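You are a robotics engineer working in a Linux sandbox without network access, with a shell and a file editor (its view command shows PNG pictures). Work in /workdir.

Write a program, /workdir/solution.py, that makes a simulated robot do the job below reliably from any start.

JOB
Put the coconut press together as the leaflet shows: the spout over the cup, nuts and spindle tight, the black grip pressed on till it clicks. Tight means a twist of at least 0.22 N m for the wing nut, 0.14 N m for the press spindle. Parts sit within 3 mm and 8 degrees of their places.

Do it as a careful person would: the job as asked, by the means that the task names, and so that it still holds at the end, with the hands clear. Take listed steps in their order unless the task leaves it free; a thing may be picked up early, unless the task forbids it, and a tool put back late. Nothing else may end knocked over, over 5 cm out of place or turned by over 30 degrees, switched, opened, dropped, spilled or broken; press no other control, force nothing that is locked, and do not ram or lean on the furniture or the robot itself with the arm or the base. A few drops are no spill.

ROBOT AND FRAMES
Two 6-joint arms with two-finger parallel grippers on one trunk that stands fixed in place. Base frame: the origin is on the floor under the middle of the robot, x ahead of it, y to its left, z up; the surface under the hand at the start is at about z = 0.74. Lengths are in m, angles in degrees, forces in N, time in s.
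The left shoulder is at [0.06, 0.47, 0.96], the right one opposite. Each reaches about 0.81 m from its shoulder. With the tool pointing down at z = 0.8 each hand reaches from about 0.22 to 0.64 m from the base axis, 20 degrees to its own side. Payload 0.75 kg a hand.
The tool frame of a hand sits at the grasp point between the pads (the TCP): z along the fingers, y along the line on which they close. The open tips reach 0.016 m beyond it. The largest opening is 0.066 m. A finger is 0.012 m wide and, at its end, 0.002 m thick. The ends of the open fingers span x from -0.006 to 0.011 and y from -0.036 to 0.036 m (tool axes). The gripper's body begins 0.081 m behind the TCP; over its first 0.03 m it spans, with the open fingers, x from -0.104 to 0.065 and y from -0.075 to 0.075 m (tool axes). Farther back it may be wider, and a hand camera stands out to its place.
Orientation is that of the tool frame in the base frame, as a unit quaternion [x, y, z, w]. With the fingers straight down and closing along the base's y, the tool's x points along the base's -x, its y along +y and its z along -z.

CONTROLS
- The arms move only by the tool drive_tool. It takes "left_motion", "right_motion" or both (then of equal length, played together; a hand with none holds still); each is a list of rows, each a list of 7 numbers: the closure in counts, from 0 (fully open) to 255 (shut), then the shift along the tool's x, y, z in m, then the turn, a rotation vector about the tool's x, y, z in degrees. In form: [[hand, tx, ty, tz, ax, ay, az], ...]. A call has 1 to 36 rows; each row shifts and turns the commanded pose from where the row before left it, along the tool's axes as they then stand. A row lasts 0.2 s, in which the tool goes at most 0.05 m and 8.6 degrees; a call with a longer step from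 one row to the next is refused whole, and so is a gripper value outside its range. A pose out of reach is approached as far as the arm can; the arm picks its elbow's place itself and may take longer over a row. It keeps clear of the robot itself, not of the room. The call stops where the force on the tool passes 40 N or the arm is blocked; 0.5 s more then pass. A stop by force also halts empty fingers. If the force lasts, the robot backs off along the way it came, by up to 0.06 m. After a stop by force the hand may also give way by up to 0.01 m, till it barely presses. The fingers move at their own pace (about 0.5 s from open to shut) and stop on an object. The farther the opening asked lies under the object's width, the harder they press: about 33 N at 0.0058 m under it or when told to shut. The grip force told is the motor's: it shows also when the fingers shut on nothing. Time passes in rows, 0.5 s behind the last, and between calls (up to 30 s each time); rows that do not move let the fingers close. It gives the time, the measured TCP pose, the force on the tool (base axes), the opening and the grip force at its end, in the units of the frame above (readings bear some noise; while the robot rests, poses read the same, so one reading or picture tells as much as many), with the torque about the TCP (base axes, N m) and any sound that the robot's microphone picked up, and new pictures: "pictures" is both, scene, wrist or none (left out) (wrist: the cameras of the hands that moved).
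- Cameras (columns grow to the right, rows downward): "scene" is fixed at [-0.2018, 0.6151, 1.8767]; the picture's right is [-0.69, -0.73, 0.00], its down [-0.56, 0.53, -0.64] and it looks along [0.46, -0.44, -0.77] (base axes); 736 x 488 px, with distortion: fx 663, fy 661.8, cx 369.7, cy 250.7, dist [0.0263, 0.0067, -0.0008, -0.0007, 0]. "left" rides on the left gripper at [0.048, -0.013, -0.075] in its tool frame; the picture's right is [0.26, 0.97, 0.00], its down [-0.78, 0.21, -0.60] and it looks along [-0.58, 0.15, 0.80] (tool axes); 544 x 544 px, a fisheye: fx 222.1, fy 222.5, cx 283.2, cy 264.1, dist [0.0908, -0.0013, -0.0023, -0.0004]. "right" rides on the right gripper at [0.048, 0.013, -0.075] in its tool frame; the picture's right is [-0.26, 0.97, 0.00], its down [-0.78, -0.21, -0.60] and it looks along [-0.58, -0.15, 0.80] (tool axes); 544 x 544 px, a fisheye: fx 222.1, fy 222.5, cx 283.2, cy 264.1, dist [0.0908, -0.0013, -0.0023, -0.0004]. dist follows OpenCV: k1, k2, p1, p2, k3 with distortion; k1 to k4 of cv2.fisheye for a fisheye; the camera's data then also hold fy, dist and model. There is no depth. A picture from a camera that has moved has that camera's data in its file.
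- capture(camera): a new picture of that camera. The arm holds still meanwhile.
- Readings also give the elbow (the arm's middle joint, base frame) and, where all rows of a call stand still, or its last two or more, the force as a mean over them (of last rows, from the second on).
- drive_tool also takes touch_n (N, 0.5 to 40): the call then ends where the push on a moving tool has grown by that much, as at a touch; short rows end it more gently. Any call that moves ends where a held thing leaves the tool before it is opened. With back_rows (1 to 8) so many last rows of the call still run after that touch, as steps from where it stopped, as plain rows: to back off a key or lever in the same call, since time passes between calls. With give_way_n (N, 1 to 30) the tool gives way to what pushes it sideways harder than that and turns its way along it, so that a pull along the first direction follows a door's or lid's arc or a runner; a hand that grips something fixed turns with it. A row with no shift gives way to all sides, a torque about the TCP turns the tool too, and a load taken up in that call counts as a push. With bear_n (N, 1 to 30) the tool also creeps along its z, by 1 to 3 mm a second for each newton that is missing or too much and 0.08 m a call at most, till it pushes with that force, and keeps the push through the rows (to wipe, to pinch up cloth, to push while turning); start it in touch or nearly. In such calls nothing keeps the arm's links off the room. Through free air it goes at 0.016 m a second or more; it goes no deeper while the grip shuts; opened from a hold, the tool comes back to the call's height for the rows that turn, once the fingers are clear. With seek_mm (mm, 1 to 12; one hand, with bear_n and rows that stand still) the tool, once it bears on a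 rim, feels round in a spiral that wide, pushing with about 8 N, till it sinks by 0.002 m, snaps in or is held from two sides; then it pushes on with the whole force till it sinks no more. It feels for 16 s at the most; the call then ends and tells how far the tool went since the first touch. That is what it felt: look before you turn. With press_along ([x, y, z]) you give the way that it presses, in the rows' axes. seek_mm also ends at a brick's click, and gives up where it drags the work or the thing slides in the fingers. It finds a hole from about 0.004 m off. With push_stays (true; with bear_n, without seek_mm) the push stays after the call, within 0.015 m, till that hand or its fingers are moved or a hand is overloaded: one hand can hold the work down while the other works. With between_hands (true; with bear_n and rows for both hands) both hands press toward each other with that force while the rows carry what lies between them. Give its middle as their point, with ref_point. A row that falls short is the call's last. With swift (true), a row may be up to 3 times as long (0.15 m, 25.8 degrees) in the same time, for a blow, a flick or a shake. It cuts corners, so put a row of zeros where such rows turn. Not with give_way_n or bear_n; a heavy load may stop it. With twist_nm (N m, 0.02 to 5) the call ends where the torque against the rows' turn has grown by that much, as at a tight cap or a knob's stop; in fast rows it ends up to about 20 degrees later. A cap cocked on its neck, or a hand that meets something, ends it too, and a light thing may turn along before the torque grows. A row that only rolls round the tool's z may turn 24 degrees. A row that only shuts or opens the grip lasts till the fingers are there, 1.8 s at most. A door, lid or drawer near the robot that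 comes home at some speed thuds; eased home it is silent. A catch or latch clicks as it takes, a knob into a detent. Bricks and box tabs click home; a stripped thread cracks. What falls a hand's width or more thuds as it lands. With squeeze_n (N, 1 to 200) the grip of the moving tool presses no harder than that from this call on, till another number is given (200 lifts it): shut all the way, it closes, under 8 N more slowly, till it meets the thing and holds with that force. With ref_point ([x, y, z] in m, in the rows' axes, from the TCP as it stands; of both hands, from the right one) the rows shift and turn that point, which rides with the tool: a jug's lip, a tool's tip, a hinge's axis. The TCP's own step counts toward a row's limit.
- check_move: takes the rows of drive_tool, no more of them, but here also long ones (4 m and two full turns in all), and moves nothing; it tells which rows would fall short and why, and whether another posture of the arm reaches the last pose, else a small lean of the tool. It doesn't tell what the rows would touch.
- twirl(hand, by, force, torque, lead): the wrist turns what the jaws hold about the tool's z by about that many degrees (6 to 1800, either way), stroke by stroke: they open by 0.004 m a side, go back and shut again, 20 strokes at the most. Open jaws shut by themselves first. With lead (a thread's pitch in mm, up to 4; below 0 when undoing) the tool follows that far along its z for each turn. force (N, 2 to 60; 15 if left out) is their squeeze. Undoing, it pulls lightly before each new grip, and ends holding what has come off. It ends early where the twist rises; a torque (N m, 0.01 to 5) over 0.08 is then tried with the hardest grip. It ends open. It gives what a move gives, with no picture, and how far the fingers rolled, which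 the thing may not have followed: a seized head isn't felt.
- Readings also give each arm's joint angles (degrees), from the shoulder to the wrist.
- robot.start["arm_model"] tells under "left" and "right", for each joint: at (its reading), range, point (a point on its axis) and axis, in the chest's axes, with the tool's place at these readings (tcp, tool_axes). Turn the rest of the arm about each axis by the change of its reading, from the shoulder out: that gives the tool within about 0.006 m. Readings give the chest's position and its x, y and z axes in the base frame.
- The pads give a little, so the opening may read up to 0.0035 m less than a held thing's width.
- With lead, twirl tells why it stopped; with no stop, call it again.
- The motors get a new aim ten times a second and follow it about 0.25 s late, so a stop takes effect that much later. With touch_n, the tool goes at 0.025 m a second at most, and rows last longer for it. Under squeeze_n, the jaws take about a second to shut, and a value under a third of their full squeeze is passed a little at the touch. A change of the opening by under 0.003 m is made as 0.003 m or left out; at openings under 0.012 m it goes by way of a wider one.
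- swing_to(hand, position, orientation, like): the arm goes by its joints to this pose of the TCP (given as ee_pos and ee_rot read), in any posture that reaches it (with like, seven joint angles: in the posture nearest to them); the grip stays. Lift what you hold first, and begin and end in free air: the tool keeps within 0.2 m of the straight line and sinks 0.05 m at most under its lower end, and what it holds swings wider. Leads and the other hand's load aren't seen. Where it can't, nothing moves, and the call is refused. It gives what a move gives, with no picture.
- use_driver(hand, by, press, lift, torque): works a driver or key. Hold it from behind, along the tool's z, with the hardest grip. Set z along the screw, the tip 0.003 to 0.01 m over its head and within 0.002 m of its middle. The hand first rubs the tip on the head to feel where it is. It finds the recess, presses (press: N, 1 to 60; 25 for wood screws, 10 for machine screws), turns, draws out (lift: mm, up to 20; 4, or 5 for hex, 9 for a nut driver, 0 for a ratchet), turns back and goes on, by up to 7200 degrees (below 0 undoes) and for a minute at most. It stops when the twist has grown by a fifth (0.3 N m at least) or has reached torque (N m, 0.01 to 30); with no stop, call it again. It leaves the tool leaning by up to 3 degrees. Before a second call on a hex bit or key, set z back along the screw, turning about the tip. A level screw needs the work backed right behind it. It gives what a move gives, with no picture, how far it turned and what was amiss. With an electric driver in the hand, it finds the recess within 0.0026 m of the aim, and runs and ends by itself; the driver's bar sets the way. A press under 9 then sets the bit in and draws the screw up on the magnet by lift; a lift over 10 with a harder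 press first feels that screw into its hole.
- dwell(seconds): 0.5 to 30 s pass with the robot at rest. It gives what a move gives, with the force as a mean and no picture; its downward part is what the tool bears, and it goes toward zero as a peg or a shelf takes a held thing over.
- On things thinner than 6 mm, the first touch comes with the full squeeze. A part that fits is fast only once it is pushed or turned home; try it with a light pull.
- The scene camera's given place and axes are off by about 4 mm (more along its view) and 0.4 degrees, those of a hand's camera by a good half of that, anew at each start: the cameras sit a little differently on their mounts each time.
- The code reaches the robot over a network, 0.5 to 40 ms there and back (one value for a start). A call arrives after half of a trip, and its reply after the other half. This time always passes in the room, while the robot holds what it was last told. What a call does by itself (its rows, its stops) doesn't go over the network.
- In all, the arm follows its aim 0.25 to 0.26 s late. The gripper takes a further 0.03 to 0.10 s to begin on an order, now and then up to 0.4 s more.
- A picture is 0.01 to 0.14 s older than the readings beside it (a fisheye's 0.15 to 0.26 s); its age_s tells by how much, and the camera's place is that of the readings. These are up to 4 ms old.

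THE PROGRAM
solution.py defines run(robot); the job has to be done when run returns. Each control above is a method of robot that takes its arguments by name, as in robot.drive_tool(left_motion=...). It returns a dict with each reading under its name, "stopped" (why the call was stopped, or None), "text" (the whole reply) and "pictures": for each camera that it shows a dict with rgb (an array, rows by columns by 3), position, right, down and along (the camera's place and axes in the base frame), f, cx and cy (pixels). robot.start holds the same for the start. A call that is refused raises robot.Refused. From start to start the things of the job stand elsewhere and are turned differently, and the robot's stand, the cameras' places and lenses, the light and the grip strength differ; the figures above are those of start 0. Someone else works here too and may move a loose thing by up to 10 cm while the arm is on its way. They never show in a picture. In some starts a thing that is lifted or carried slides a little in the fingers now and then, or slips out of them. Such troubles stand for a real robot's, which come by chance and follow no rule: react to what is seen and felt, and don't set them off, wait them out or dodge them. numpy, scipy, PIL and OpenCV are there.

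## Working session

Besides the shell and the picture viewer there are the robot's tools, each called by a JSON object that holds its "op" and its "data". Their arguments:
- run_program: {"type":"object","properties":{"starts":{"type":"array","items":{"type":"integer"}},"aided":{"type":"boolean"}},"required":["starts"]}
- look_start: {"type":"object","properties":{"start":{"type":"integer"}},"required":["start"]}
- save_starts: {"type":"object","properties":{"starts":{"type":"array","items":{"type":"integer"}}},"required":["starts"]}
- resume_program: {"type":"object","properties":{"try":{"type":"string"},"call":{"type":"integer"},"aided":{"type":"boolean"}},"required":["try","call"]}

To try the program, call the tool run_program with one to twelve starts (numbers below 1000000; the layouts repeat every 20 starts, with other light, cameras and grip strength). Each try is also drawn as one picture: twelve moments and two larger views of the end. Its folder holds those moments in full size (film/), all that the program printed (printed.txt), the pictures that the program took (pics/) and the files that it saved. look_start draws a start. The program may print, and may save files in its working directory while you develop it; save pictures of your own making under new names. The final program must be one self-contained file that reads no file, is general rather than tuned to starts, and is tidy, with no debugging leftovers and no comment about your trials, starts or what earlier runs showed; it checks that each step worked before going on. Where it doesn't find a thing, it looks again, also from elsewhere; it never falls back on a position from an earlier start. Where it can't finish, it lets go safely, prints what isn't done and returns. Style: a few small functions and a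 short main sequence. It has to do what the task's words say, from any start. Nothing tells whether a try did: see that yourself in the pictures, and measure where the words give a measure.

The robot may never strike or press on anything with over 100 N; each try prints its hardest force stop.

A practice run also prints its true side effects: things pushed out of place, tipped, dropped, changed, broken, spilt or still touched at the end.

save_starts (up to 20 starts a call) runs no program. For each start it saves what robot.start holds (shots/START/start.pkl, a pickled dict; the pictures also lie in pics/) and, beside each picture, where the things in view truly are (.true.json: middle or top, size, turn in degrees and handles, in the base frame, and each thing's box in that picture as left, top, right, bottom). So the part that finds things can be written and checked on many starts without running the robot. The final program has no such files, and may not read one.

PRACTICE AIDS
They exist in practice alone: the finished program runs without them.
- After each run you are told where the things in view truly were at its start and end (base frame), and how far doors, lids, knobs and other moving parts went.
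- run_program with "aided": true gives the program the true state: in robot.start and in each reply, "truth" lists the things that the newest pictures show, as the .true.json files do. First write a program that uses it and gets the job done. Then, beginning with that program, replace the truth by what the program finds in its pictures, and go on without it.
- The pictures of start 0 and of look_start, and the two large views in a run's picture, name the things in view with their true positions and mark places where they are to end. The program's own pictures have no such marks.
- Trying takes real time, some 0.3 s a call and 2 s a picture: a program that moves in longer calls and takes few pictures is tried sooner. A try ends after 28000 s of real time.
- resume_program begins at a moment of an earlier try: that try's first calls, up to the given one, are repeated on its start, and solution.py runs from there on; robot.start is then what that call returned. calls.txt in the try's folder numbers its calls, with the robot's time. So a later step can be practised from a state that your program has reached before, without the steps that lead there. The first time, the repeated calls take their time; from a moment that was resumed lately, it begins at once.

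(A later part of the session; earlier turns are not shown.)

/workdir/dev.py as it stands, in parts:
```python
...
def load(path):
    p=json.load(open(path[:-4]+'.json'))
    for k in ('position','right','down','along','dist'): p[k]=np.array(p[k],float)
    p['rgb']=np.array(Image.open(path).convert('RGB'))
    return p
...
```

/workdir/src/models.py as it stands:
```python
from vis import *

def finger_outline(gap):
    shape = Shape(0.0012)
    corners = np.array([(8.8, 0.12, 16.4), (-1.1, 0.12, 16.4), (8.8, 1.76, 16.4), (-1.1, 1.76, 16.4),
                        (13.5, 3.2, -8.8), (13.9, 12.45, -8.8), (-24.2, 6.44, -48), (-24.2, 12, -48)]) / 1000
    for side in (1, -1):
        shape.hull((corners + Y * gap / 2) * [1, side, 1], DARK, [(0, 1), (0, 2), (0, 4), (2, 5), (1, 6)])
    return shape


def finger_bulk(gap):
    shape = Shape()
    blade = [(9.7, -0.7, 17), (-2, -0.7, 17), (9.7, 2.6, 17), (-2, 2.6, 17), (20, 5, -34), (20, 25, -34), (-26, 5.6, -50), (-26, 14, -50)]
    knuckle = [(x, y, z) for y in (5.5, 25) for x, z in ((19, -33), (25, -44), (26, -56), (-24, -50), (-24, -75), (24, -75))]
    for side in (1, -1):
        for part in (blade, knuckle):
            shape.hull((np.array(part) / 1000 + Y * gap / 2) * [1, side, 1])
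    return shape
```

```bash
cd /workdir && cat dev.py src/x_arm.py src/x2.py src/m0.py src/m1.py
```

```text
import numpy as np, cv2, json, pickle
from PIL import Image
def load(path):
    p=json.load(open(path[:-4]+'.json'))
    for k in ('position','right','down','along','dist'): p[k]=np.array(p[k],float)
    p['rgb']=np.array(Image.open(path).convert('RGB'))
    return p
def axes(p):
    M=np.array([p['right'],p['down'],p['along']],float).T
    u,_,vt=np.linalg.svd(M); return u@vt
def proj_cam(p,Q):
    Q=np.asarray(Q,float); d=p['dist']
    if p['model']=='fisheye':
        r=np.hypot(Q[...,0],Q[...,1])+1e-12; th=np.arctan2(r,Q[...,2]); t2=th*th
        s=th*(1+t2*(d[0]+t2*(d[1]+t2*(d[2]+t2*d[3]))))/r
        x,y=Q[...,0]*s,Q[...,1]*s
    else:
        a,b=Q[...,0]/Q[...,2],Q[...,1]/Q[...,2]; r2=a*a+b*b
        k=1+r2*(d[0]+r2*(d[1]+r2*d[4]))
        x=a*k+2*d[2]*a*b+d[3]*(r2+2*a*a); y=b*k+d[2]*(r2+2*b*b)+2*d[3]*a*b
    return np.stack([p['f']*x+p['cx'],p['fy']*y+p['cy']],-1)
def proj(p,P): return proj_cam(p,(np.asarray(P,float)-p['position'])@axes(p))
def ray_cam(p,uv):
    uv=np.asarray(uv,float); x=(uv[...,0]-p['cx'])/p['f']; y=(uv[...,1]-p['cy'])/p['fy']; d=p['dist']
    if p['model']=='fisheye':
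        rd=np.hypot(x,y)+1e-12; th=rd.copy()
        for _ in range(30):
            t2=th*th; th=rd/(1+t2*(d[0]+t2*(d[1]+t2*(d[2]+t2*d[3]))))
        return np.stack([x/rd*np.sin(th),y/rd*np.sin(th),np.cos(th)],-1)
    a,b=x,y
    for _ in range(10):
        r2=a*a+b*b;k=1+r2*(d[0]+r2*(d[1]+r2*d[4]))
        a,b=(x-2*d[2]*a*b-d[3]*(r2+2*a*a))/k,(y-d[2]*(r2+2*b*b)-2*d[3]*a*b)/k
    v=np.stack([a,b,np.ones_like(a)],-1); return v/np.linalg.norm(v,axis=-1,keepdims=True)
def ray(p,uv): return ray_cam(p,uv)@axes(p).T
def hit(p,uv,z):
    d=ray(p,uv); return p['position']+d*((z-p['position'][2])/d[...,2])[...,None]
def virt(p,target,fov=40,n=800,up=(0,0,1)):
    a=np.asarray(target,float)-p['position']; a/=np.linalg.norm(a)
    r=np.cross(a,up); r/=np.linalg.norm(r); d=np.cross(a,r)
    t=np.tan(np.radians(fov/2))*np.linspace(-1,1,n); X,Y=np.meshgrid(t,t)
    uv=proj(p,p['position']+a+X[...,None]*r+Y[...,None]*d).astype(np.float32)
    return cv2.remap(p['rgb'],uv[...,0],uv[...,1],cv2.INTER_CUBIC)
def plane(p,o,ex,ey,w,h,s):
    X,Y=np.meshgrid(np.arange(w)*s,np.arange(h)*s)
    uv=proj(p,np.asarray(o)+X[...,None]*np.asarray(ex)+Y[...,None]*np.asarray(ey)).astype(np.float32)
    return cv2.remap(p['rgb'],uv[...,0],uv[...,1],cv2.INTER_CUBIC)
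def save(im,path): Image.fromarray(np.ascontiguousarray(im)).save(path)
def sheet(ims,cols,path):
    h=max(i.shape[0] for i in ims);w=max(i.shape[1] for i in ims)
    rows=(len(ims)+cols-1)//cols; S=np.zeros((rows*h,cols*w,3),np.uint8)
    for k,i in enumerate(ims):
        if i.ndim==2: i=np.dstack([i]*3)
        S[k//cols*h:k//cols*h+i.shape[0],k%cols*w:k%cols*w+i.shape[1]]=i
    save(S,path)
def label(im,t):
    im=np.ascontiguousarray(im).copy(); cv2.putText(im,str(t),(4,16),0,0.55,(0,0,0),3); cv2.putText(im,str(t),(4,16),0,0.55,(255,255,0),1); return im
import sys; sys.path.insert(0,'/workdir/src')
def overlay(view,items,box=None,scale=3,pad=12,others=()):
    """items: (shape,T_cam) ; draws visible edges"""
    import vis
    pts=[]
    for sh,T in items:
        P,t,k,w=vis.visible_edges(view,sh,T,list(others)+[(s,U) for s,U in items if s is not sh]); pts.append(view.pixels(vis.apply(T,P)))
    allp=np.vstack(pts)
    if box is None:
        lo=np.maximum(allp.min(0)-pad,0).astype(int); hi=np.minimum(allp.max(0)+pad,543).astype(int); box=(*lo,*hi)
    x0,y0,x1,y1=box
    if scale>50: scale=scale/max(x1-x0,y1-y0)
    M=np.array([[scale,0,-x0*scale],[0,scale,-y0*scale]],float)
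    im=cv2.warpAffine(view.pic['rgb'],M,(int((x1-x0)*scale),int((y1-y0)*scale)),flags=cv2.INTER_CUBIC)
    for p,c in zip(pts,[(0,255,0),(255,0,255),(0,255,255),(255,255,0)]*5):
        for q in p: cv2.circle(im,tuple(((q-[x0,y0])*scale*16).round().astype(int)),16,c,-1,cv2.LINE_AA,4)
    return im
def zoom(rgb,box,scale,gamma=1.0,grid=20):
    x0,y0,x1,y1=box
    M=np.array([[scale,0,-x0*scale],[0,scale,-y0*scale]],float)
    im=cv2.warpAffine(rgb,M,(int((x1-x0)*scale),int((y1-y0)*scale)),flags=cv2.INTER_CUBIC)
    im=(255*(im/255.)**gamma).astype(np.uint8)
    if grid:
        for x in range(-(-x0//grid)*grid,x1,grid):
            cv2.putText(im,str(x),(int((x-x0)*scale)-10,10),0,0.35,(255,255,0),1)
            for y in range(-(-y0//grid)*grid,y1,grid): cv2.circle(im,(int((x-x0)*scale),int((y-y0)*scale)),1,(255,255,0),-1)
        for y in range(-(-y0//grid)*grid,y1,grid): cv2.putText(im,str(y),(0,int((y-y0)*scale)+4),0,0.35,(255,255,0),1)
    return im
def mount0(side):
    import vis
    s=1 if side=='right' else -1
    M=np.array([[-0.2588*s,0.9659,0],[-0.7753,-0.2077*s,-0.5965],[-0.5762,-0.1544*s,0.8026]]).T
    u,_,vt=np.linalg.svd(M); return vis.pose([0.048,0.013*s,-0.075],u@vt)
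def pairs(run):
    import glob
    L=pickle.load(open(f'/workdir/runs/{run}/log.pkl','rb'))
    fs=sorted(glob.glob(f'/workdir/runs/{run}/pics/*.png'))[3:]; out={}
    for e in L:
        for c in e['pictures']:
            pos=e['pictures'][c]['position']
            for f in fs:
                if f.endswith(c+'.png') and np.allclose(json.load(open(f[:-4]+'.json'))['position'],pos,atol=1e-6): out[f.split('/')[-1][:-4]]=e; fs.remove(f); break
    return out
def bundle(make,q,free,obs,iters=6,verbose=True,priors=None):
    """obs: list of dict(view,T,cov,others,args). Adjusts shape parameters and poses."""
    import vis
    q=dict(q)
    for it in range(iters):
        H=np.eye(len(free))/0.002**2;g=np.zeros(len(free));sc=[]
        for o in obs:
            args=o.get('args',()); sh=make(q,*args); v=o['view']; o.setdefault('G',o['T'])
            F=vis.Fit(v,sh,o['T'],o['cov'],o.get('others',()),reach=o.get('reach',4)); o['T']=T=F.T; o['fit']=F; sc.append(F.score)
            if F.count==0: continue
            P,tan,uv,n,match,off,hold=F.marks; eye=vis.inv(T)[:3,3]
            uv=v.pixels(vis.apply(T,P)); miss=off-np.sum((uv-F.marks[2])*n,1)[:,None]; r=np.take_along_axis(miss,np.abs(miss).argmin(1)[:,None],1)[:,0]; r[np.abs(r)>3]=0
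            P0=sh.edges(eye)[0]; from scipy.spatial import cKDTree
            idx=cKDTree(P0).query(P)[1]; Jq=[]
            for k in free:
                q2=dict(q);q2[k]+=1e-6;P1=make(q2,*args).edges(eye)[0]
                if len(P1)!=len(P0): q2[k]-=2e-6;P1=make(q2,*args).edges(eye)[0]; P1=2*P0-P1
                Jq.append(np.sum((v.pixels(vis.apply(T,P+(P1-P0)[idx]))-uv)*n,1)/1e-6)
            Jq=np.array(Jq).T
            Jp=np.stack([np.sum((v.pixels(vis.apply(vis.nudge(T,d),P))-uv)*n,1)/1e-6 for d in 1e-6*np.eye(6)],1)
            C=o['cov'] if np.ndim(o['cov'])==2 else np.diag(o['cov']**2)
            A=Jp.T@(hold[:,None]*Jp)+np.linalg.inv(C+1e-16*np.eye(6));B=Jp.T@(hold[:,None]*Jq);K=np.linalg.solve(A,B).T
            H+=Jq.T@(hold[:,None]*Jq)-K@B; g+=Jq.T@(hold*r)-K@(Jp.T@(hold*r))
        d=np.linalg.solve(H,g)*1.3
        for k,x in zip(free,d): q[k]+=x
    if verbose: print('score',np.round(np.mean(sc),3),{k:'%.2f~%.2f'%(q[k]*1e3,s*1e3) for k,s in zip(free,np.sqrt(np.diag(np.linalg.inv(H))))})
    return q
def cov_at(G,sig):
    import vis
    A=np.stack([vis.between(G,vis.pose(d[:3],vis.turn(d[3:]))@G)/1e-6 for d in 1e-6*np.eye(6)],1); return A@np.diag(sig**2)@A.T
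def bundle(make,q,free,obs,iters=6,verbose=True,qsig=0.003):
    """obs: dicts(view,T,G(prior mean),cov,others,args,group). Shared poses within a group, anchored priors."""
    import vis
    from scipy.spatial import cKDTree
    q=dict(q);q0=dict(q);nq=len(free)
    groups={}
    for i,o in enumerate(obs): groups.setdefault(o.get('group',('own',i)),[]).append(o); o.setdefault('G',o['T'])
    for it in range(iters):
        H=np.eye(nq)/qsig**2;g=np.array([q0[k]-q[k] for k in free])/qsig**2;sc=[];back=[]
        for os_ in groups.values():
            o=os_[0];T=o['T'];C=o['cov'] if np.ndim(o['cov'])==2 else np.diag(o['cov']**2)
            A=np.linalg.inv(C+1e-16*np.eye(6));a=A@vis.between(T,o['G']);B=np.zeros((6,nq))
            for o in os_:
                args=o.get('args',()); sh=make(q,*args); v=o['view']
                P,tan,kind,w=vis.visible_edges(v,sh,T,o.get('others',()))
                if len(P)<5: continue
                uv,n,ln=vis.edge_lines(v,T,P,tan); w=w*np.minimum(1,ln*sh.step/3)
                off,worth=vis.edge_candidates(v,uv,n,kind,6); width=max(0.7,3*0.7**it)
                pull=worth/(1+(off/(1.5*width))**2)**2; k=pull.argmax(1); r=off[np.arange(len(k)),k]; m=pull.max(1); r[m<1e-6]=0
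                hold=m*w*min(1,60/w.sum())/0.25/max(1,width)**2; o['score']=np.sum(m*w)/w.sum(); sc.append(o['score']); o['res']=(P,r,m)
                eye=vis.inv(T)[:3,3];P0=sh.edges(eye)[0];idx=cKDTree(P0).query(P)[1]; Jq=[]
                for k in free:
                    q2=dict(q);q2[k]+=1e-6;P1=make(q2,*args).edges(eye)[0]
                    if len(P1)!=len(P0):
                        q2[k]-=2e-6;P1=make(q2,*args).edges(eye)[0]; P1=2*P0-P1 if len(P1)==len(P0) else P0
                    Jq.append(np.sum((v.pixels(vis.apply(T,P+(P1-P0)[idx]))-uv)*n,1)/1e-6)
                Jq=np.array(Jq).T.reshape(len(P),nq)
                Jp=np.stack([np.sum((v.pixels(vis.apply(vis.nudge(T,d),P))-uv)*n,1)/1e-6 for d in 1e-6*np.eye(6)],1)
                A+=Jp.T@(hold[:,None]*Jp);B+=Jp.T@(hold[:,None]*Jq);a+=Jp.T@(hold*r);H+=Jq.T@(hold[:,None]*Jq);g+=Jq.T@(hold*r)
            K=np.linalg.solve(A,B).T;H-=K@B;g-=K@a;back.append((os_,A,B,a))
        d=np.linalg.solve(H,g)
        for k,x in zip(free,d): q[k]+=float(x)
        for os_,A,B,a in back:
            T=vis.nudge(os_[0]['T'],np.linalg.solve(A,a-B@d))
            for o in os_: o['T']=T
    if verbose: print('score',np.round(np.mean(sc),3),' '.join('%s=%.2f~%.2f'%(k,q[k]*1e3,s*1e3) for k,s in zip(free,np.sqrt(np.diag(np.linalg.inv(H))))))
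    return q
def mount_of(run,side,start=None):
    import vis,models
    v=vis.View(load(f'/workdir/runs/{run}/pics/000_{side}.png')); G=vis.inv(mount0(side))
    return vis.inv(vis.Fit(v,models.finger_outline(0.0659),G,cov_at(G,vis.spread(2.5,0.2))).T)
LOG=[]
class Arm:
    def __init__(s,robot,name):
        s.r=robot;s.n=name;s.last=robot.start;s.p,s.R=read(name,robot.start);s.g=0
    def log(s,r,tag=None):
        s.last=r
        e={k:(v if k!='pictures' else {c:{a:b for a,b in x.items() if a!='rgb'} for c,x in v.items()}) for k,v in r.items()}
        e.update(side=s.n,cmd=(s.p.copy(),s.R.copy()),tag=tag,g=s.g);LOG.append(e)
        q,Q=read(s.n,r)
        print(len(LOG),s.n,tag,'cmd',s.p.round(3),'err',((q-s.p)*1e3).round(1),Rot.from_matrix(Q@s.R.T).as_rotvec(degrees=True).round(1),r['stopped'],r.get(s.n+'_mean force',r[s.n+'_ft_force']),r[s.n+'_finger_gap'],r[s.n+'_finger_force'])
        return r
    def go(s,p,R,pic=False,step=0.03,tag=None,still=2,**kw):
        p=np.array(p,float);rv=Rot.from_matrix(s.R.T@R).as_rotvec(degrees=True)
        if ik(s.n,p,R) is None: print('UNREACHABLE',p); return
        n=int(max(1,np.ceil(np.linalg.norm(p-s.p)/step),np.ceil(np.linalg.norm(rv)/8)))
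        rows=[];Rc=s.R
        for i in range(n):
            rows.append([s.g,*(Rc.T@(p-s.p)/n),*(rv/n)]);Rc=Rc@Rot.from_rotvec(rv/n,degrees=True).as_matrix()
        rows+=[[s.g,0,0,0,0,0,0]]*still
        r=s.r.drive_tool(**{s.n+'_motion':[[float(v) for v in x] for x in rows]},pictures={True:'wrist',False:'none'}.get(pic,pic),**kw)
        s.p,s.R=p,R
        return s.log(r,tag)
    def goq(s,q,**kw): return s.go(*fk(s.n,q),**kw)
    def grip(s,g,pic=False,**kw):
        s.g=g; return s.go(s.p,s.R,pic,tag='grip',still=4,**kw)
def run(robot):
    try: main(robot)
    finally: pickle.dump(LOG,open('log.pkl','wb'))
def main(robot):
    L,R=Arm(robot,'left'),Arm(robot,'right')
    L.go(L.p+[0,0,0.05],ori())
    L.go([0.35,0.30,1.0],ori())
    R.go([0.35,-0.10,1.0],ori())
    q0=ik('right',R.p,R.R)
    for j in range(6):
        for d in [2,1.6,1.2,0.8,0.4,0,-0.4,-0.8,-0.9,-1.0,-1.1,-0.7,-0.3,0.1,0.5,0.6,0.7,0]:
            q=q0.copy();q[j]+=np.radians(d);R.goq(q,tag=('stair',j,d))
    for yaw in [0,45,90,135,180,135,90,45,0,-45,-90,-45,0]:
        R.go([0.38,-0.10,0.99],ori(yaw),True,tag=('roll',yaw))
    for p,o in [([0.30,-0.05,0.99],ori()),([0.30,-0.20,0.99],ori()),([0.45,-0.20,0.99],ori(60)),([0.45,-0.20,0.90],ori(90)),([0.43,-0.17,0.90],ori(90,20,90)),([0.43,-0.20,1.0],ori(90,20,90)),([0.45,-0.04,0.99],ori(0,20,45)),([0.52,-0.08,1.0],ori(0,25,30))]:
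        R.go(p,o,True,tag='view')
    for p in [[0.62,-0.05,1.0],[0.66,-0.12,0.99],[0.68,-0.2,0.98],[0.66,-0.2,0.90]]:
        R.go(p,ori(0,35,15),True,tag='leaflet')
    R.go([0.6,-0.2,1.0],ori(0,25,15))
    R.go([0.42,-0.32,0.95],ori())
    for g in [0,60,120,180,220,255]: R.grip(g,True)
    R.grip(0)
    L.go([0.36,0.10,0.99],ori(),True,tag='view')
    L.go([0.40,0.12,0.99],ori(-60),True,tag='view')
    L.go([0.42,0.12,0.86],ori(-90),True,tag='view')
    L.go([0.42,0.08,0.80],ori(-90,20,-90),True,tag='view')
    L.go([0.42,0.15,1.0],ori(-30))
    L.go([0.62,0.10,1.0],ori(0,35,-15),True,tag='leaflet')
    L.go([0.66,0.10,0.93],ori(0,35,-15),True,tag='leaflet')
    L.go([0.6,0.15,1.0],ori(0,25,-15))
    L.go([0.42,0.32,0.95],ori())
    for g in [0,120,255]: L.grip(g,True)
    L.grip(0)
from vis import *
FP=dict(h=0.008,py=0.03,px=0.078,pr=0.029,pz=0.066,ry=-0.052,rr=0.0275,ri=0.0255,rz=0.012,fr=0.011,fz=0.012,lr=0.007,lz=0.13,ur=0.004,tr=0.004,cr=0.003,cz=0.202,tz=0.204,bev=0.0005,br=0.031,bz=0.025,low=0.0005,b2=0.0)
def frame(q,full=True):
    s=Shape(0.003); b=q['bev'];b2=q['b2']
    c=np.array([[-1,-1],[1,-1],[1,1],[-1,1],[-1,-1]])
    for a,e in zip(c,c[1:]):
        s.line([*(a*[0.1-b,0.09-b]),q['h']],[*(e*[0.1-b,0.09-b]),q['h']],RED,facing=-1)
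        s.line([*(a*[0.1-b2,0.09-b2]),q['low']],[*(e*[0.1-b2,0.09-b2]),q['low']],RED,facing=1)
    at=(0,q['py'])
    s.lathe([(0,q['pz']),(q['pr'],q['pz']),(q['pr'],0)],at)
    if not full: return s
    s.circle(q['pr'],q['pz'],LIGHT,at=at)
    s.step=0.0015
    for x in (-q['px'],q['px']):
        at=(x,q['py'])
        s.circle(q['fr'],q['fz'],UNRED,at=at)
        s.circle(q['lr'],q['lz'],LIGHT,at=at).circle(q['cr'],q['tz'],LIGHT,at=at)
        s.wall(q['lr'],q['fz'],q['lr'],q['lz'],ANY,0.5,at=at).wall(q['ur'],q['lz'],q['ur'],0.185,ANY,0.5,at=at).wall(q['tr'],0.185,q['tr'],0.202,ANY,at=at)
        s.lathe([(0,q['tz']),(q['cr'],q['tz']),(q['ur'],0.202),(q['ur'],q['lz']),(q['lr'],q['lz']),(q['lr'],0)],at)
    s.circle(q['ri'],q['rz'],DARK,at=(0,q['ry']),facing=-1).circle(q['rr'],q['rz'],LIGHT,at=(0,q['ry']),facing=1)
    s.step=0.003
    return s
from vis import *
TP=dict(a=0.132,b=0.167,c=0.022,z=0.014,rho=0.003)
def tray(q,kind):
    s=Shape(0.005); a,b,c=q['a'],q['b'],q['c']; P=[];T=[]
    for k in range(4):
        R=turn(Z*k*np.pi/2); u,v=(a,b) if k%2==0 else (b,a); n=58 if k%2==0 else 44
        t=(np.arange(n)+0.5)/n*2-1; ang=(np.arange(7)+0.5)/7*np.pi/2
        P+=[np.c_[u+0*t,t*(v-c),q['z']+0*t]@R.T,np.c_[u-c+c*np.cos(ang),v-c+c*np.sin(ang),q['z']+0*ang]@R.T]
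        T+=[np.tile(Y,(n,1))@R.T,np.c_[-np.sin(ang),np.cos(ang),0*ang]@R.T]
    s.tubes.append((np.vstack(P),np.vstack(T),q['rho'],kind,1)); return s
def mm(**k): return {a:b/1000 for a,b in k.items()}
Q={};F={}
def part(**k):
    def f(fn): Q[fn.__name__]=mm(**k);F[fn.__name__]=fn;return fn
    return f
@part(r=24.5,ri=22,h=42,rb=24.5,f=3)
def cup(q):
    return Shape(0.002).circle(q['r'],q['h'],LIGHT).circle(q['ri'],q['h'],DARK).wall(q['rb'],0,q['r'],q['h'],ANY).circle(q['rb'],0.001,ANY).circle(q['ri'],q['f'],ANY,0.5).lathe([(q['rb'],0),(q['r'],q['h']),(q['ri'],q['h']),(q['ri'],q['f']),(0,q['f'])])
@part(r=27,ri=25,h=24,rc=19,zc=12,f=2)
def strainer(q):
    return Shape(0.002).circle(q['r'],q['h'],LIGHT).circle(q['ri'],q['h'],DARK).circle(q['rc'],q['zc'],DARK).circle(q['rc'],q['f'],LIGHT,0.5).lathe([(0.021,0),(0.021,q['zc']),(q['r'],q['h']),(q['ri'],q['h']),(q['rc'],q['zc']),(q['rc'],q['f']),(0,q['f'])])
@part(r=52.5,ri=50.8,h=28,rr=38,zr=14,rb=48,zb=8,sw=4,sz=12,sl=78,se=9)
def pan(q):
    s=Shape(0.003).circle(q['r'],q['h'],LIGHT).circle(q['ri'],q['h'],DARK).circle(q['rr'],q['zr'],ANY,0.5).circle(q['rb'],q['zb'],ANY,0.5).lathe([(0,q['zb']),(q['rb'],q['zb']),(q['r'],q['h']),(q['ri'],q['h']),(q['rb']-0.002,q['zb']+0.002),(0,q['zb']+0.002)])
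    t=np.linspace(0,1,12)[:,None];P=np.array([0,-0.053,q['sz']])*(1-t)+np.array([0,-q['sl']+0.002,q['se']])*t
    for sg in (1,-1): s.tubes.append((P,np.tile(-Y*sg,(12,1)),q['sw'],ANY,1))
    s.line([-0.0025,-q['sl'],q['se']+0.002],[0.0025,-q['sl'],q['se']+0.002],ANY)
    return s
@part(r=36.5,ri=34.5,h=70,f=48)
def basket(q):
    return Shape(0.003).circle(q['r'],q['h'],LIGHT).circle(q['ri'],q['h'],DARK).wall(q['r'],0,q['r'],q['h'],ANY,0.5).circle(q['r'],0.0,ANY,0.5).circle(q['ri'],q['f'],ANY,0.5).lathe([(q['r'],0),(q['r'],q['h']),(q['ri'],q['h']),(q['ri'],q['f']),(0,q['f'])])
@part(r=32,t=5,rs=8,h=38)
def plunger(q):
    s=Shape(0.002).circle(q['r'],q['t'],LIGHT).circle(q['rs'],q['h'],ANY).wall(q['rs'],q['t'],q['rs'],q['h'],ANY).circle(q['rs'],q['t'],ANY)
    return s.lathe([(q['r'],0),(q['r'],q['t']),(q['rs'],q['t']),(q['rs'],q['h']),(0,q['h'])])
@part(r=10,h=40,ri=4.8,zi=38.5)
def spacer(q):
    return Shape(0.0015).circle(q['r'],q['h'],ANY).circle(q['ri'],q['zi'],DARK).wall(q['r'],0,q['r'],q['h'],DARK).circle(q['r'],0,DARK).lathe([(q['r'],0),(q['r'],q['h']),(0.006,q['h']),(q['ri'],q['zi'])])
@part(l=94,w=15,h=14,x=75.5,r=5,rc=6)
def bar(q):
    s=Shape(0.003);c=np.array([[-1,-1],[1,-1],[1,1],[-1,1],[-1,-1]])*[q['l'],q['w']]
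    for a,b in zip(c,c[1:]): s.line([*a,q['h']],[*b,q['h']],ANY)
    s.step=0.0015
    for x,r in ((-q['x'],q['r']),(0,q['rc']),(q['x'],q['r'])): s.circle(r,q['h'],DARK,at=(x,0))
    s.step=0.003
    return s.box([-q['l'],-q['w'],0],[q['l'],q['w'],q['h']])
@part(r=13.5,h=4,ri=5)
def washer(q):
    return Shape(0.0015).circle(q['r'],q['h'],UNBLUE,facing=-1).circle(q['r'],0.0,UNBLUE,facing=1).circle(q['ri'],q['h'],BLUE,facing=-1).lathe([(q['r'],0),(q['r'],q['h']),(q['ri'],q['h'])])
@part(r=7.5,h=10,ri=4,rb=9,w=1.7,x1=13,x2=20,z1=22,z2=22,x0=6)
def nut(q):
    s=Shape(0.001).circle(q['r'],q['h'],LIGHT).circle(q['ri'],q['h'],DARK).lathe([(q['rb'],0),(q['r'],q['h']),(q['ri'],q['h'])])
    for g in (1,-1):
        c=np.array([(q['x0'],-q['w'],q['h']),(q['x1'],-q['w'],q['z1']),(q['x2'],-q['w'],q['z2']),(q['x2'],q['w'],q['z2']),(q['x1'],q['w'],q['z1']),(q['x0'],q['w'],q['h'])])*[g,g,1]
        for a,b in zip(c,c[1:]): s.line(a,b,ANY)
        s.hull(np.vstack([c,np.array([(0.008,q['w'],0.002),(0.008,-q['w'],0.002),(q['x2'],q['w'],0.014),(q['x2'],-q['w'],0.014)])*[g,g,1]]))
    return s
@part(r=14.8,z0=29,z1=47,rs=4.5,h=60,rt=3.3,rc=13.5,zc=48)
def spindle(q):
    s=Shape(0.0015).circle(q['r'],q['z1'],UNBLUE,facing=-1).circle(q['r'],q['z0'],UNBLUE,facing=1).wall(q['r'],q['z0'],q['r'],q['z1'],UNBLUE).circle(q['rt'],q['h'],ANY).wall(q['rs'],q['zc'],q['rs'],q['h']-0.002,ANY).circle(q['rs'],q['zc'],ANY).circle(q['rc'],q['zc'],ANY,0.5,facing=1)
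    return s.lathe([(q['r'],q['z0']),(q['r'],q['z1']),(q['rc'],q['zc']),(q['rs'],q['zc']),(q['rs'],q['h']-0.0015),(q['rt'],q['h']),(0,q['h'])])
@part(r=22.5,a=2.5,z1=27,z0=17,b=0,c=0.0)
def grip(q):
    s=Shape(0.002);t=(np.arange(78)+0.5)/78*2*np.pi
    def at(t,z): r=q['r']+q['a']*np.cos(6*t)+q['c']*np.sin(6*t)+q['b']*np.cos(12*t);return np.c_[r*np.cos(t),r*np.sin(t),z+0*t]
    for z,f in ((q['z1'],-1),(q['z0'],1)): s._add(at(t,z),unit(at(t+1e-4,z)-at(t,z)),DARK,1,f)
    return s.lathe([(0.01,0),(0.01,q['z0']),(0.02,q['z0']),(0.02,q['z1']),(0,q['z1'])])
```

View /workdir/start0/pics/000_scene.png

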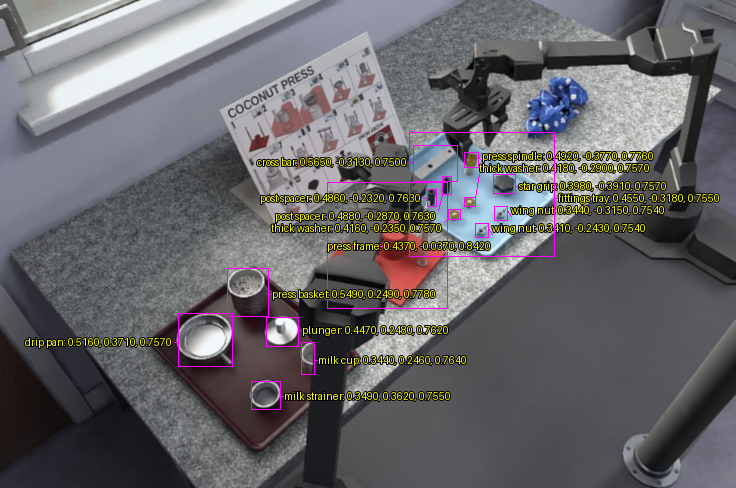

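```bash
cd /workdir && cat tmp/t3.py tmp/t4.py && python3 -c "
import pickle;print({k:{a:round(b*1000,2) for a,b in v.items()} for k,v in pickle.load(open('tmp/parts.pkl','rb')).items()})" && ls runs/003_start0 runs/003_start0/pics shots/1 && cat shots/1/pics/000_scene.true.json | head -c 3000; python3 -c "
import pickle;s=pickle.load(open('/workdir/shots/1/start.pkl','rb'));print(s.keys());print(s['arm_model']['right'])"
```

```text
from dev import *
from vis import *
from kin import *
np.set_printoptions(suppress=True,precision=2,linewidth=200)
def basis(side,T):
    q=ik(side,T[:3,3],T[:3,:3]);p=T[:3,3];cols=[]
    for j in range(6):
        d=q.copy();d[j]+=1e-6;a,A=fk(side,q);b,B=fk(side,d);cols.append(np.r_[b-a,Rot.from_matrix(B@A.T).as_rotvec()]/1e-6)
    J=np.array(cols).T
    t4=T[:3,2]@np.array([np.cos(q[0]),np.sin(q[0]),0]);t2=np.sin(q[1]+q[2])+0.5*t4;t1=np.sin(q[1]+BEND)+0.6*t2
    G=np.c_[J[:,1]*t1,J[:,2]*t2,J[:,4]*t4]
    r=p-shoulder(side)
    Bs=np.c_[np.r_[np.eye(3),np.zeros((3,3))],np.array([np.r_[np.cross(a,r),a] for a in (X,Y)]).T]
    return np.c_[J,G,Bs]
for side in ['right','left']:
  for name,sig in [('offsets',[2]*6+[1e-3]*3+[1e-3]*5),('+grav',[2]*6+[1]*3+[1e-3]*5),('+base',[2]*6+[1]*3+[2,2,2,.3,.3])]:
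    A=[];y=[];w=[];ks=[]
    for st,(f,c) in enumerate([('true3',[0.437,-0.037,0.74]),('true2',[0.45,0.316 if side=='left' else -0.318,0.74])]):
        for k,s,C,e in pickle.load(open(f'tmp/{f}.pkl','rb')):
            if s!=side or k[:3] in ('033','035','036','031','018','176'): continue
            Tr=pose(*read(s,e));Tt=C@inv(mount_of('003_start0',s))
            if ik(s,Tr[:3,3],Tr[:3,:3]) is None: continue
            S=np.zeros((6,6));r=Tr[:3,3]-c;S[:,3*st:3*st+3]=np.c_[np.r_[X,0,0,0],np.r_[Y,0,0,0],np.r_[np.cross(Z,r),Z]]
            A.append(np.c_[basis(s,Tr),S]);y.append(np.r_[Tt[:3,3]-Tr[:3,3],Rot.from_matrix(Tt[:3,:3]@Tr[:3,:3].T).as_rotvec()]);w.append(1/spread(0.5,0.15)/(1+st));ks.append(k)
    A=np.vstack(A);y=np.concatenate(y);w=np.concatenate(w);u=np.r_[[np.pi/180]*9,[1e-3]*3,[np.pi/180]*2,[1e-3,1e-3,np.pi/180]*2];s=np.r_[sig,[.4,.4,.3]*2]*u
    x=np.linalg.solve((A*w[:,None]**2).T@A+np.diag(1/s**2),(A*w[:,None]**2).T@y);R=(y-A@x).reshape(-1,6)/spread(1,1)
    print(side,name,x/u,'\n   rms',R.std(0))
  if side=='right': print('\n'.join(f'{k} {r}' for k,r in list(zip(ks,R))[12:]))
from dev import *
from vis import *
from m1 import *
from models import *
np.set_printoptions(suppress=True,precision=2,linewidth=200)
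T2=pickle.load(open('tmp/true2.pkl','rb'));T3=pickle.load(open('tmp/true3.pkl','rb'))
M={s:mount_of('002_start0',s) for s in ['left','right']}
V=[(View(load(f'runs/002_start0/pics/{k}.png')),s,C,k) for k,s,C,e in T2 if k[:3] not in('033','035','036')]+[(View(load(f'runs/003_start0/pics/{k}.png')),s,C,k) for k,s,C,e in T3 if k[:3] in('154','155')]
P=dict(cup=[(.344,.246,.743)],strainer=[(.349,.362,.743)],pan=[(.529,.3717,.743)],basket=[(.549,.249,.743)],plunger=[(.447,.248,.743)],spacer=[(.486,-.232,.743),(.488,-.287,.743)],bar=[(.565,-.313,.743)],washer=[(.416,-.235,.755),(.418,-.29,.755)],nut=[(.341,-.243,.743),(.344,-.315,.743)],spindle=[(.492,-.377,.746)],grip=[(.398,-.391,.743)])
fixed=dict(cup='h',strainer='h',pan='h',basket='h',plunger='h',spacer='h',bar='h',washer='h',nut='z2',spindle='h',grip='')
ims=[];out={}
for n in P:
    obs=[]
    for v,s,C,k in V:
        for p in P[n]:
            if (s=='left')!=(p[1]>0): continue
            if n=='strainer' and k[:3]=='018': p=(.352,.309,.743)
            elif n=='strainer' and int(k[:3])>11: continue
            G=inv(C)@flat(*p,np.radians(-87));oth=[(finger_bulk(0.0659),inv(M[s]))]
            sh=F[n](Q[n]); a=len(visible_edges(v,sh,G,oth)[0]); b=len(visible_edges(v,sh,G)[0])
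            if a<20 or a<0.8*b or np.linalg.norm(G[:3,3])>0.27: continue
            cov=np.r_[0.002,0.002,0.001,np.radians([0.4,0.4,1 if n!='grip' else 2])]
            obs.append(dict(view=v,G=G,T=Fit(v,sh,G,cov,oth).T,cov=cov,others=oth,k=k))
    print(n,len(obs),end=' ');q=out[n]=bundle(F[n],Q[n],[k for k in Q[n] if k!=fixed[n]],obs,12)
    obs.sort(key=lambda o:np.linalg.norm(o['T'][:3,3]))
    ims+=[cv2.rotate(overlay(o['view'],[(F[n](q),o['T'])],scale=290,pad=6,others=o['others']),cv2.ROTATE_180) for o in (obs[0],obs[min(2,len(obs)-1)])]
sheet(ims,6,'tmp/a.png');pickle.dump(out,open('tmp/parts.pkl','wb'))
{'cup': {'r': 24.63, 'ri': 22.33, 'h': 42.0, 'rb': 24.31, 'f': 2.83}, 'strainer': {'r': 26.48, 'ri': 24.3, 'h': 24.0, 'rc': 19.43, 'zc': 15.59, 'f': 2.97}, 'pan': {'r': 51.88, 'ri': 49.57, 'h': 28.0, 'rr': 38.32, 'zr': 12.71, 'rb': 51.46, 'zb': 10.34, 'sw': 3.53, 'sz': 14.57, 'sl': 76.6, 'se': 11.76}, 'basket': {'r': 35.69, 'ri': 33.29, 'h': 70.0, 'f': 47.83}, 'plunger': {'r': 32.09, 't': 6.09, 'rs': 8.52, 'h': 38.0}, 'spacer': {'r': 9.32, 'h': 40.0, 'ri': 4.63, 'zi': 39.42}, 'bar': {'l': 93.96, 'w': 15.1, 'h': 14.0, 'x': 75.11, 'r': 4.65, 'rc': 6.55}, 'washer': {'r': 12.47, 'h': 4.0, 'ri': 4.17}, 'nut': {'r': 8.32, 'h': 11.68, 'ri': 4.42, 'rb': 9.0, 'w': 1.72, 'x1': 10.55, 'x2': 19.41, 'z1': 21.6, 'z2': 22.0, 'x0': 6.24}, 'spindle': {'r': 14.64, 'z0': 28.1, 'z1': 47.05, 'rs': 4.78, 'h': 60.0, 'rt': 3.44, 'rc': 13.22, 'zc': 49.34}, 'grip': {'r': 24.57, 'a': -1.89, 'z1': 26.48, 'z0': 15.77, 'b': 0.02, 'c': -0.04}}
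runs/003_start0:
calls.txt
film
film.png
log.pkl
pics
printed.txt
solution.py

runs/003_start0/pics:
000_left.json
000_left.png
000_right.json
000_right.png
000_scene.json
000_scene.png
134_right.json
134_right.png
135_right.json
135_right.png
136_right.json
136_right.png
137_right.json
137_right.png
139_right.json
139_right.png
140_right.json
140_right.png
141_right.json
141_right.png
142_right.json
142_right.png
144_right.json
144_right.png
145_right.json
145_right.png
146_right.json
146_right.png
147_right.json
147_right.png
149_right.json
149_right.png
150_right.json
150_right.png
151_right.json
151_right.png
152_right.json
152_right.png
154_right.json
154_right.png
155_right.json
155_right.png
156_right.json
156_right.png
157_right.json
157_right.png
158_right.json
158_right.png
160_right.json
160_right.png
161_right.json
161_right.png
164_right.json
164_right.png
166_right.json
166_right.png
167_right.json
167_right.png
168_right.json
168_right.png
169_right.json
169_right.png
170_right.json
170_right.png
173_left.json
173_left.png
174_left.json
174_left.png
175_left.json
175_left.png
176_left.json
176_left.png
179_left.json
179_left.png
182_left.json
182_left.png
183_left.json
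183_left.png
184_left.json
184_left.png

shots/1:
pics
start.pkl
{"time_s": 0.0, "things": [{"name": "press frame", "centre": [0.381, -0.081, 0.842], "size": [0.2, 0.18, 0.204], "yaw": 153.0, "tilt": 0, "foot_top_z": [0.74, 0.944], "box": [325, 227, 440, 315]}, {"name": "milk cup", "centre": [0.316, 0.187, 0.764], "size": [0.049, 0.049, 0.042], "yaw": -91.0, "tilt": 0, "foot_top_z": [0.743, 0.785], "box": [313, 356, 336, 389]}, {"name": "milk strainer", "centre": [0.329, 0.301, 0.755], "size": [0.054, 0.054, 0.024], "yaw": -91.0, "tilt": 0, "foot_top_z": [0.743, 0.767], "box": [266, 400, 296, 430]}, {"name": "drip pan", "centre": [0.496, 0.299, 0.757], "size": [0.105, 0.131, 0.028], "yaw": -91.0, "tilt": 0, "foot_top_z": [0.743, 0.771], "box": [183, 337, 242, 389]}, {"name": "press basket", "centre": [0.521, 0.175, 0.778], "size": [0.073, 0.073, 0.07], "yaw": -91.0, "tilt": 0, "foot_top_z": [0.743, 0.813], "box": [229, 286, 271, 335]}, {"name": "plunger", "centre": [0.419, 0.181, 0.762], "size": [0.064, 0.064, 0.038], "yaw": -91.0, "tilt": 0, "foot_top_z": [0.743, 0.781], "box": [271, 333, 304, 362]}, {"name": "post spacer", "centre": [0.445, -0.295, 0.763], "size": [0.02, 0.02, 0.04], "yaw": -90.0, "tilt": 0, "foot_top_z": [0.743, 0.783], "box": [409, 189, 418, 206]}, {"name": "post spacer", "centre": [0.445, -0.35, 0.763], "size": [0.02, 0.02, 0.04], "yaw": -90.0, "tilt": 0, "foot_top_z": [0.743, 0.783], "box": [422, 175, 431, 192]}, {"name": "cross bar", "centre": [0.52, -0.38, 0.75], "size": [0.188, 0.03, 0.014], "yaw": -90.0, "tilt": 0, "foot_top_z": [0.743, 0.757], "box": [402, 143, 433, 173]}, {"name": "thick washer", "centre": [0.375, -0.295, 0.757], "size": [0.027, 0.027, 0.004], "yaw": -90.0, "tilt": 0, "foot_top_z": [0.755, 0.759], "box": [432, 208, 443, 217]},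 {"name": "thick washer", "centre": [0.375, -0.35, 0.757], "size": [0.027, 0.027, 0.004], "yaw": -90.0, "tilt": 0, "foot_top_z": [0.755, 0.759], "box": [445, 194, 456, 203]}, {"name": "wing nut", "centre": [0.3, -0.3, 0.754], "size": [0.04, 0.018, 0.022], "yaw": -90.0, "tilt": 0, "foot_top_z": [0.743, 0.765], "box": [461, 218, 472, 233]}, {"name": "wing nut", "centre": [0.3, -0.372, 0.754], "size": [0.04, 0.018, 0.022], "yaw": -90.0, "tilt": 0, "foot_top_z": [0.743, 0.765], "box": [478, 200, 489, 214]}, {"name": "press spindle", "centre": [0.445, -0.44, 0.776], "size": [0.03, 0.03, 0.06], "yaw": -90.0, "tilt": 0, "foot_top_z": [0.746, 0.806], "box": [441, 149, 454, 164]}, {"name": "star grip", "centre": [0.35, -0.45, 0.757], "size": [0.05, 0.05, 0.029], "yaw": -90.0, "tilt": 0, "foot_top_z": [0.743, 0.772], "box": [471, 167, 493, 186]}, {"name": "fittings tray", "centre": [0.41, -0.38, 0.755], "size": [0.27, 0.34, 0.031], "yaw": -90.0, "tilt": 0, "foot_top_z": [0.74, 0.771], "box": [361, 129, 532, 251]}]}dict_keys(['stopped', 'text', 'time', 'left_ee_pos', 'left_ee_rot', 'left_ft_force', 'left_wrist_torque', 'left_finger_gap', 'left_finger_force', 'left_joint angles', 'left_elbow', 'right_ee_pos', 'right_ee_rot', 'right_ft_force', 'right_wrist_torque', 'right_finger_gap', 'right_finger_force', 'right_joint angles', 'right_elbow', 'chest position', 'chest axes', 'pictures', 'arm_model'])
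{'at': [10.66, 0.17, 0.0, 86.93, -0.11, 93.83, 10.54], 'range': [[-175.0, 175.0], [-104.0, 70.0], [0.0, 0.0], [2.0, 178.0], [-175.0, 175.0], [-105.0, 126.0], [-175.0, 175.0]], 'point': [[0.06, -0.47, -0.048], [0.06, -0.47, 0.0], [0.06, -0.47, 0.0], [0.1194, -0.4588, 0.2998], [0.3157, -0.4219, 0.3099], [0.4139, -0.4034, 0.315], [0.4122, -0.4039, 0.2103]], 'axis': [[0.0, 0.0, 1.0], [-0.1849, 0.9828, 0.0], [0.0, 0.0, 0.0], [-0.1849, 0.9828, 0.0], [0.9815, 0.1847, 0.0505], [-0.1848, 0.9828, -0.0019], [-0.0156, -0.0049, -0.9999]], 'slides': [False, False, False, False, False, False, False], 'tcp': [0.4108, -0.4044, 0.1153], 'tool_axes': [[-0.9999, -0.0011, 0.0148], [-0.0012, 1.0, -0.0049], [-0.0148, -0.0049, -0.9999]]}
```

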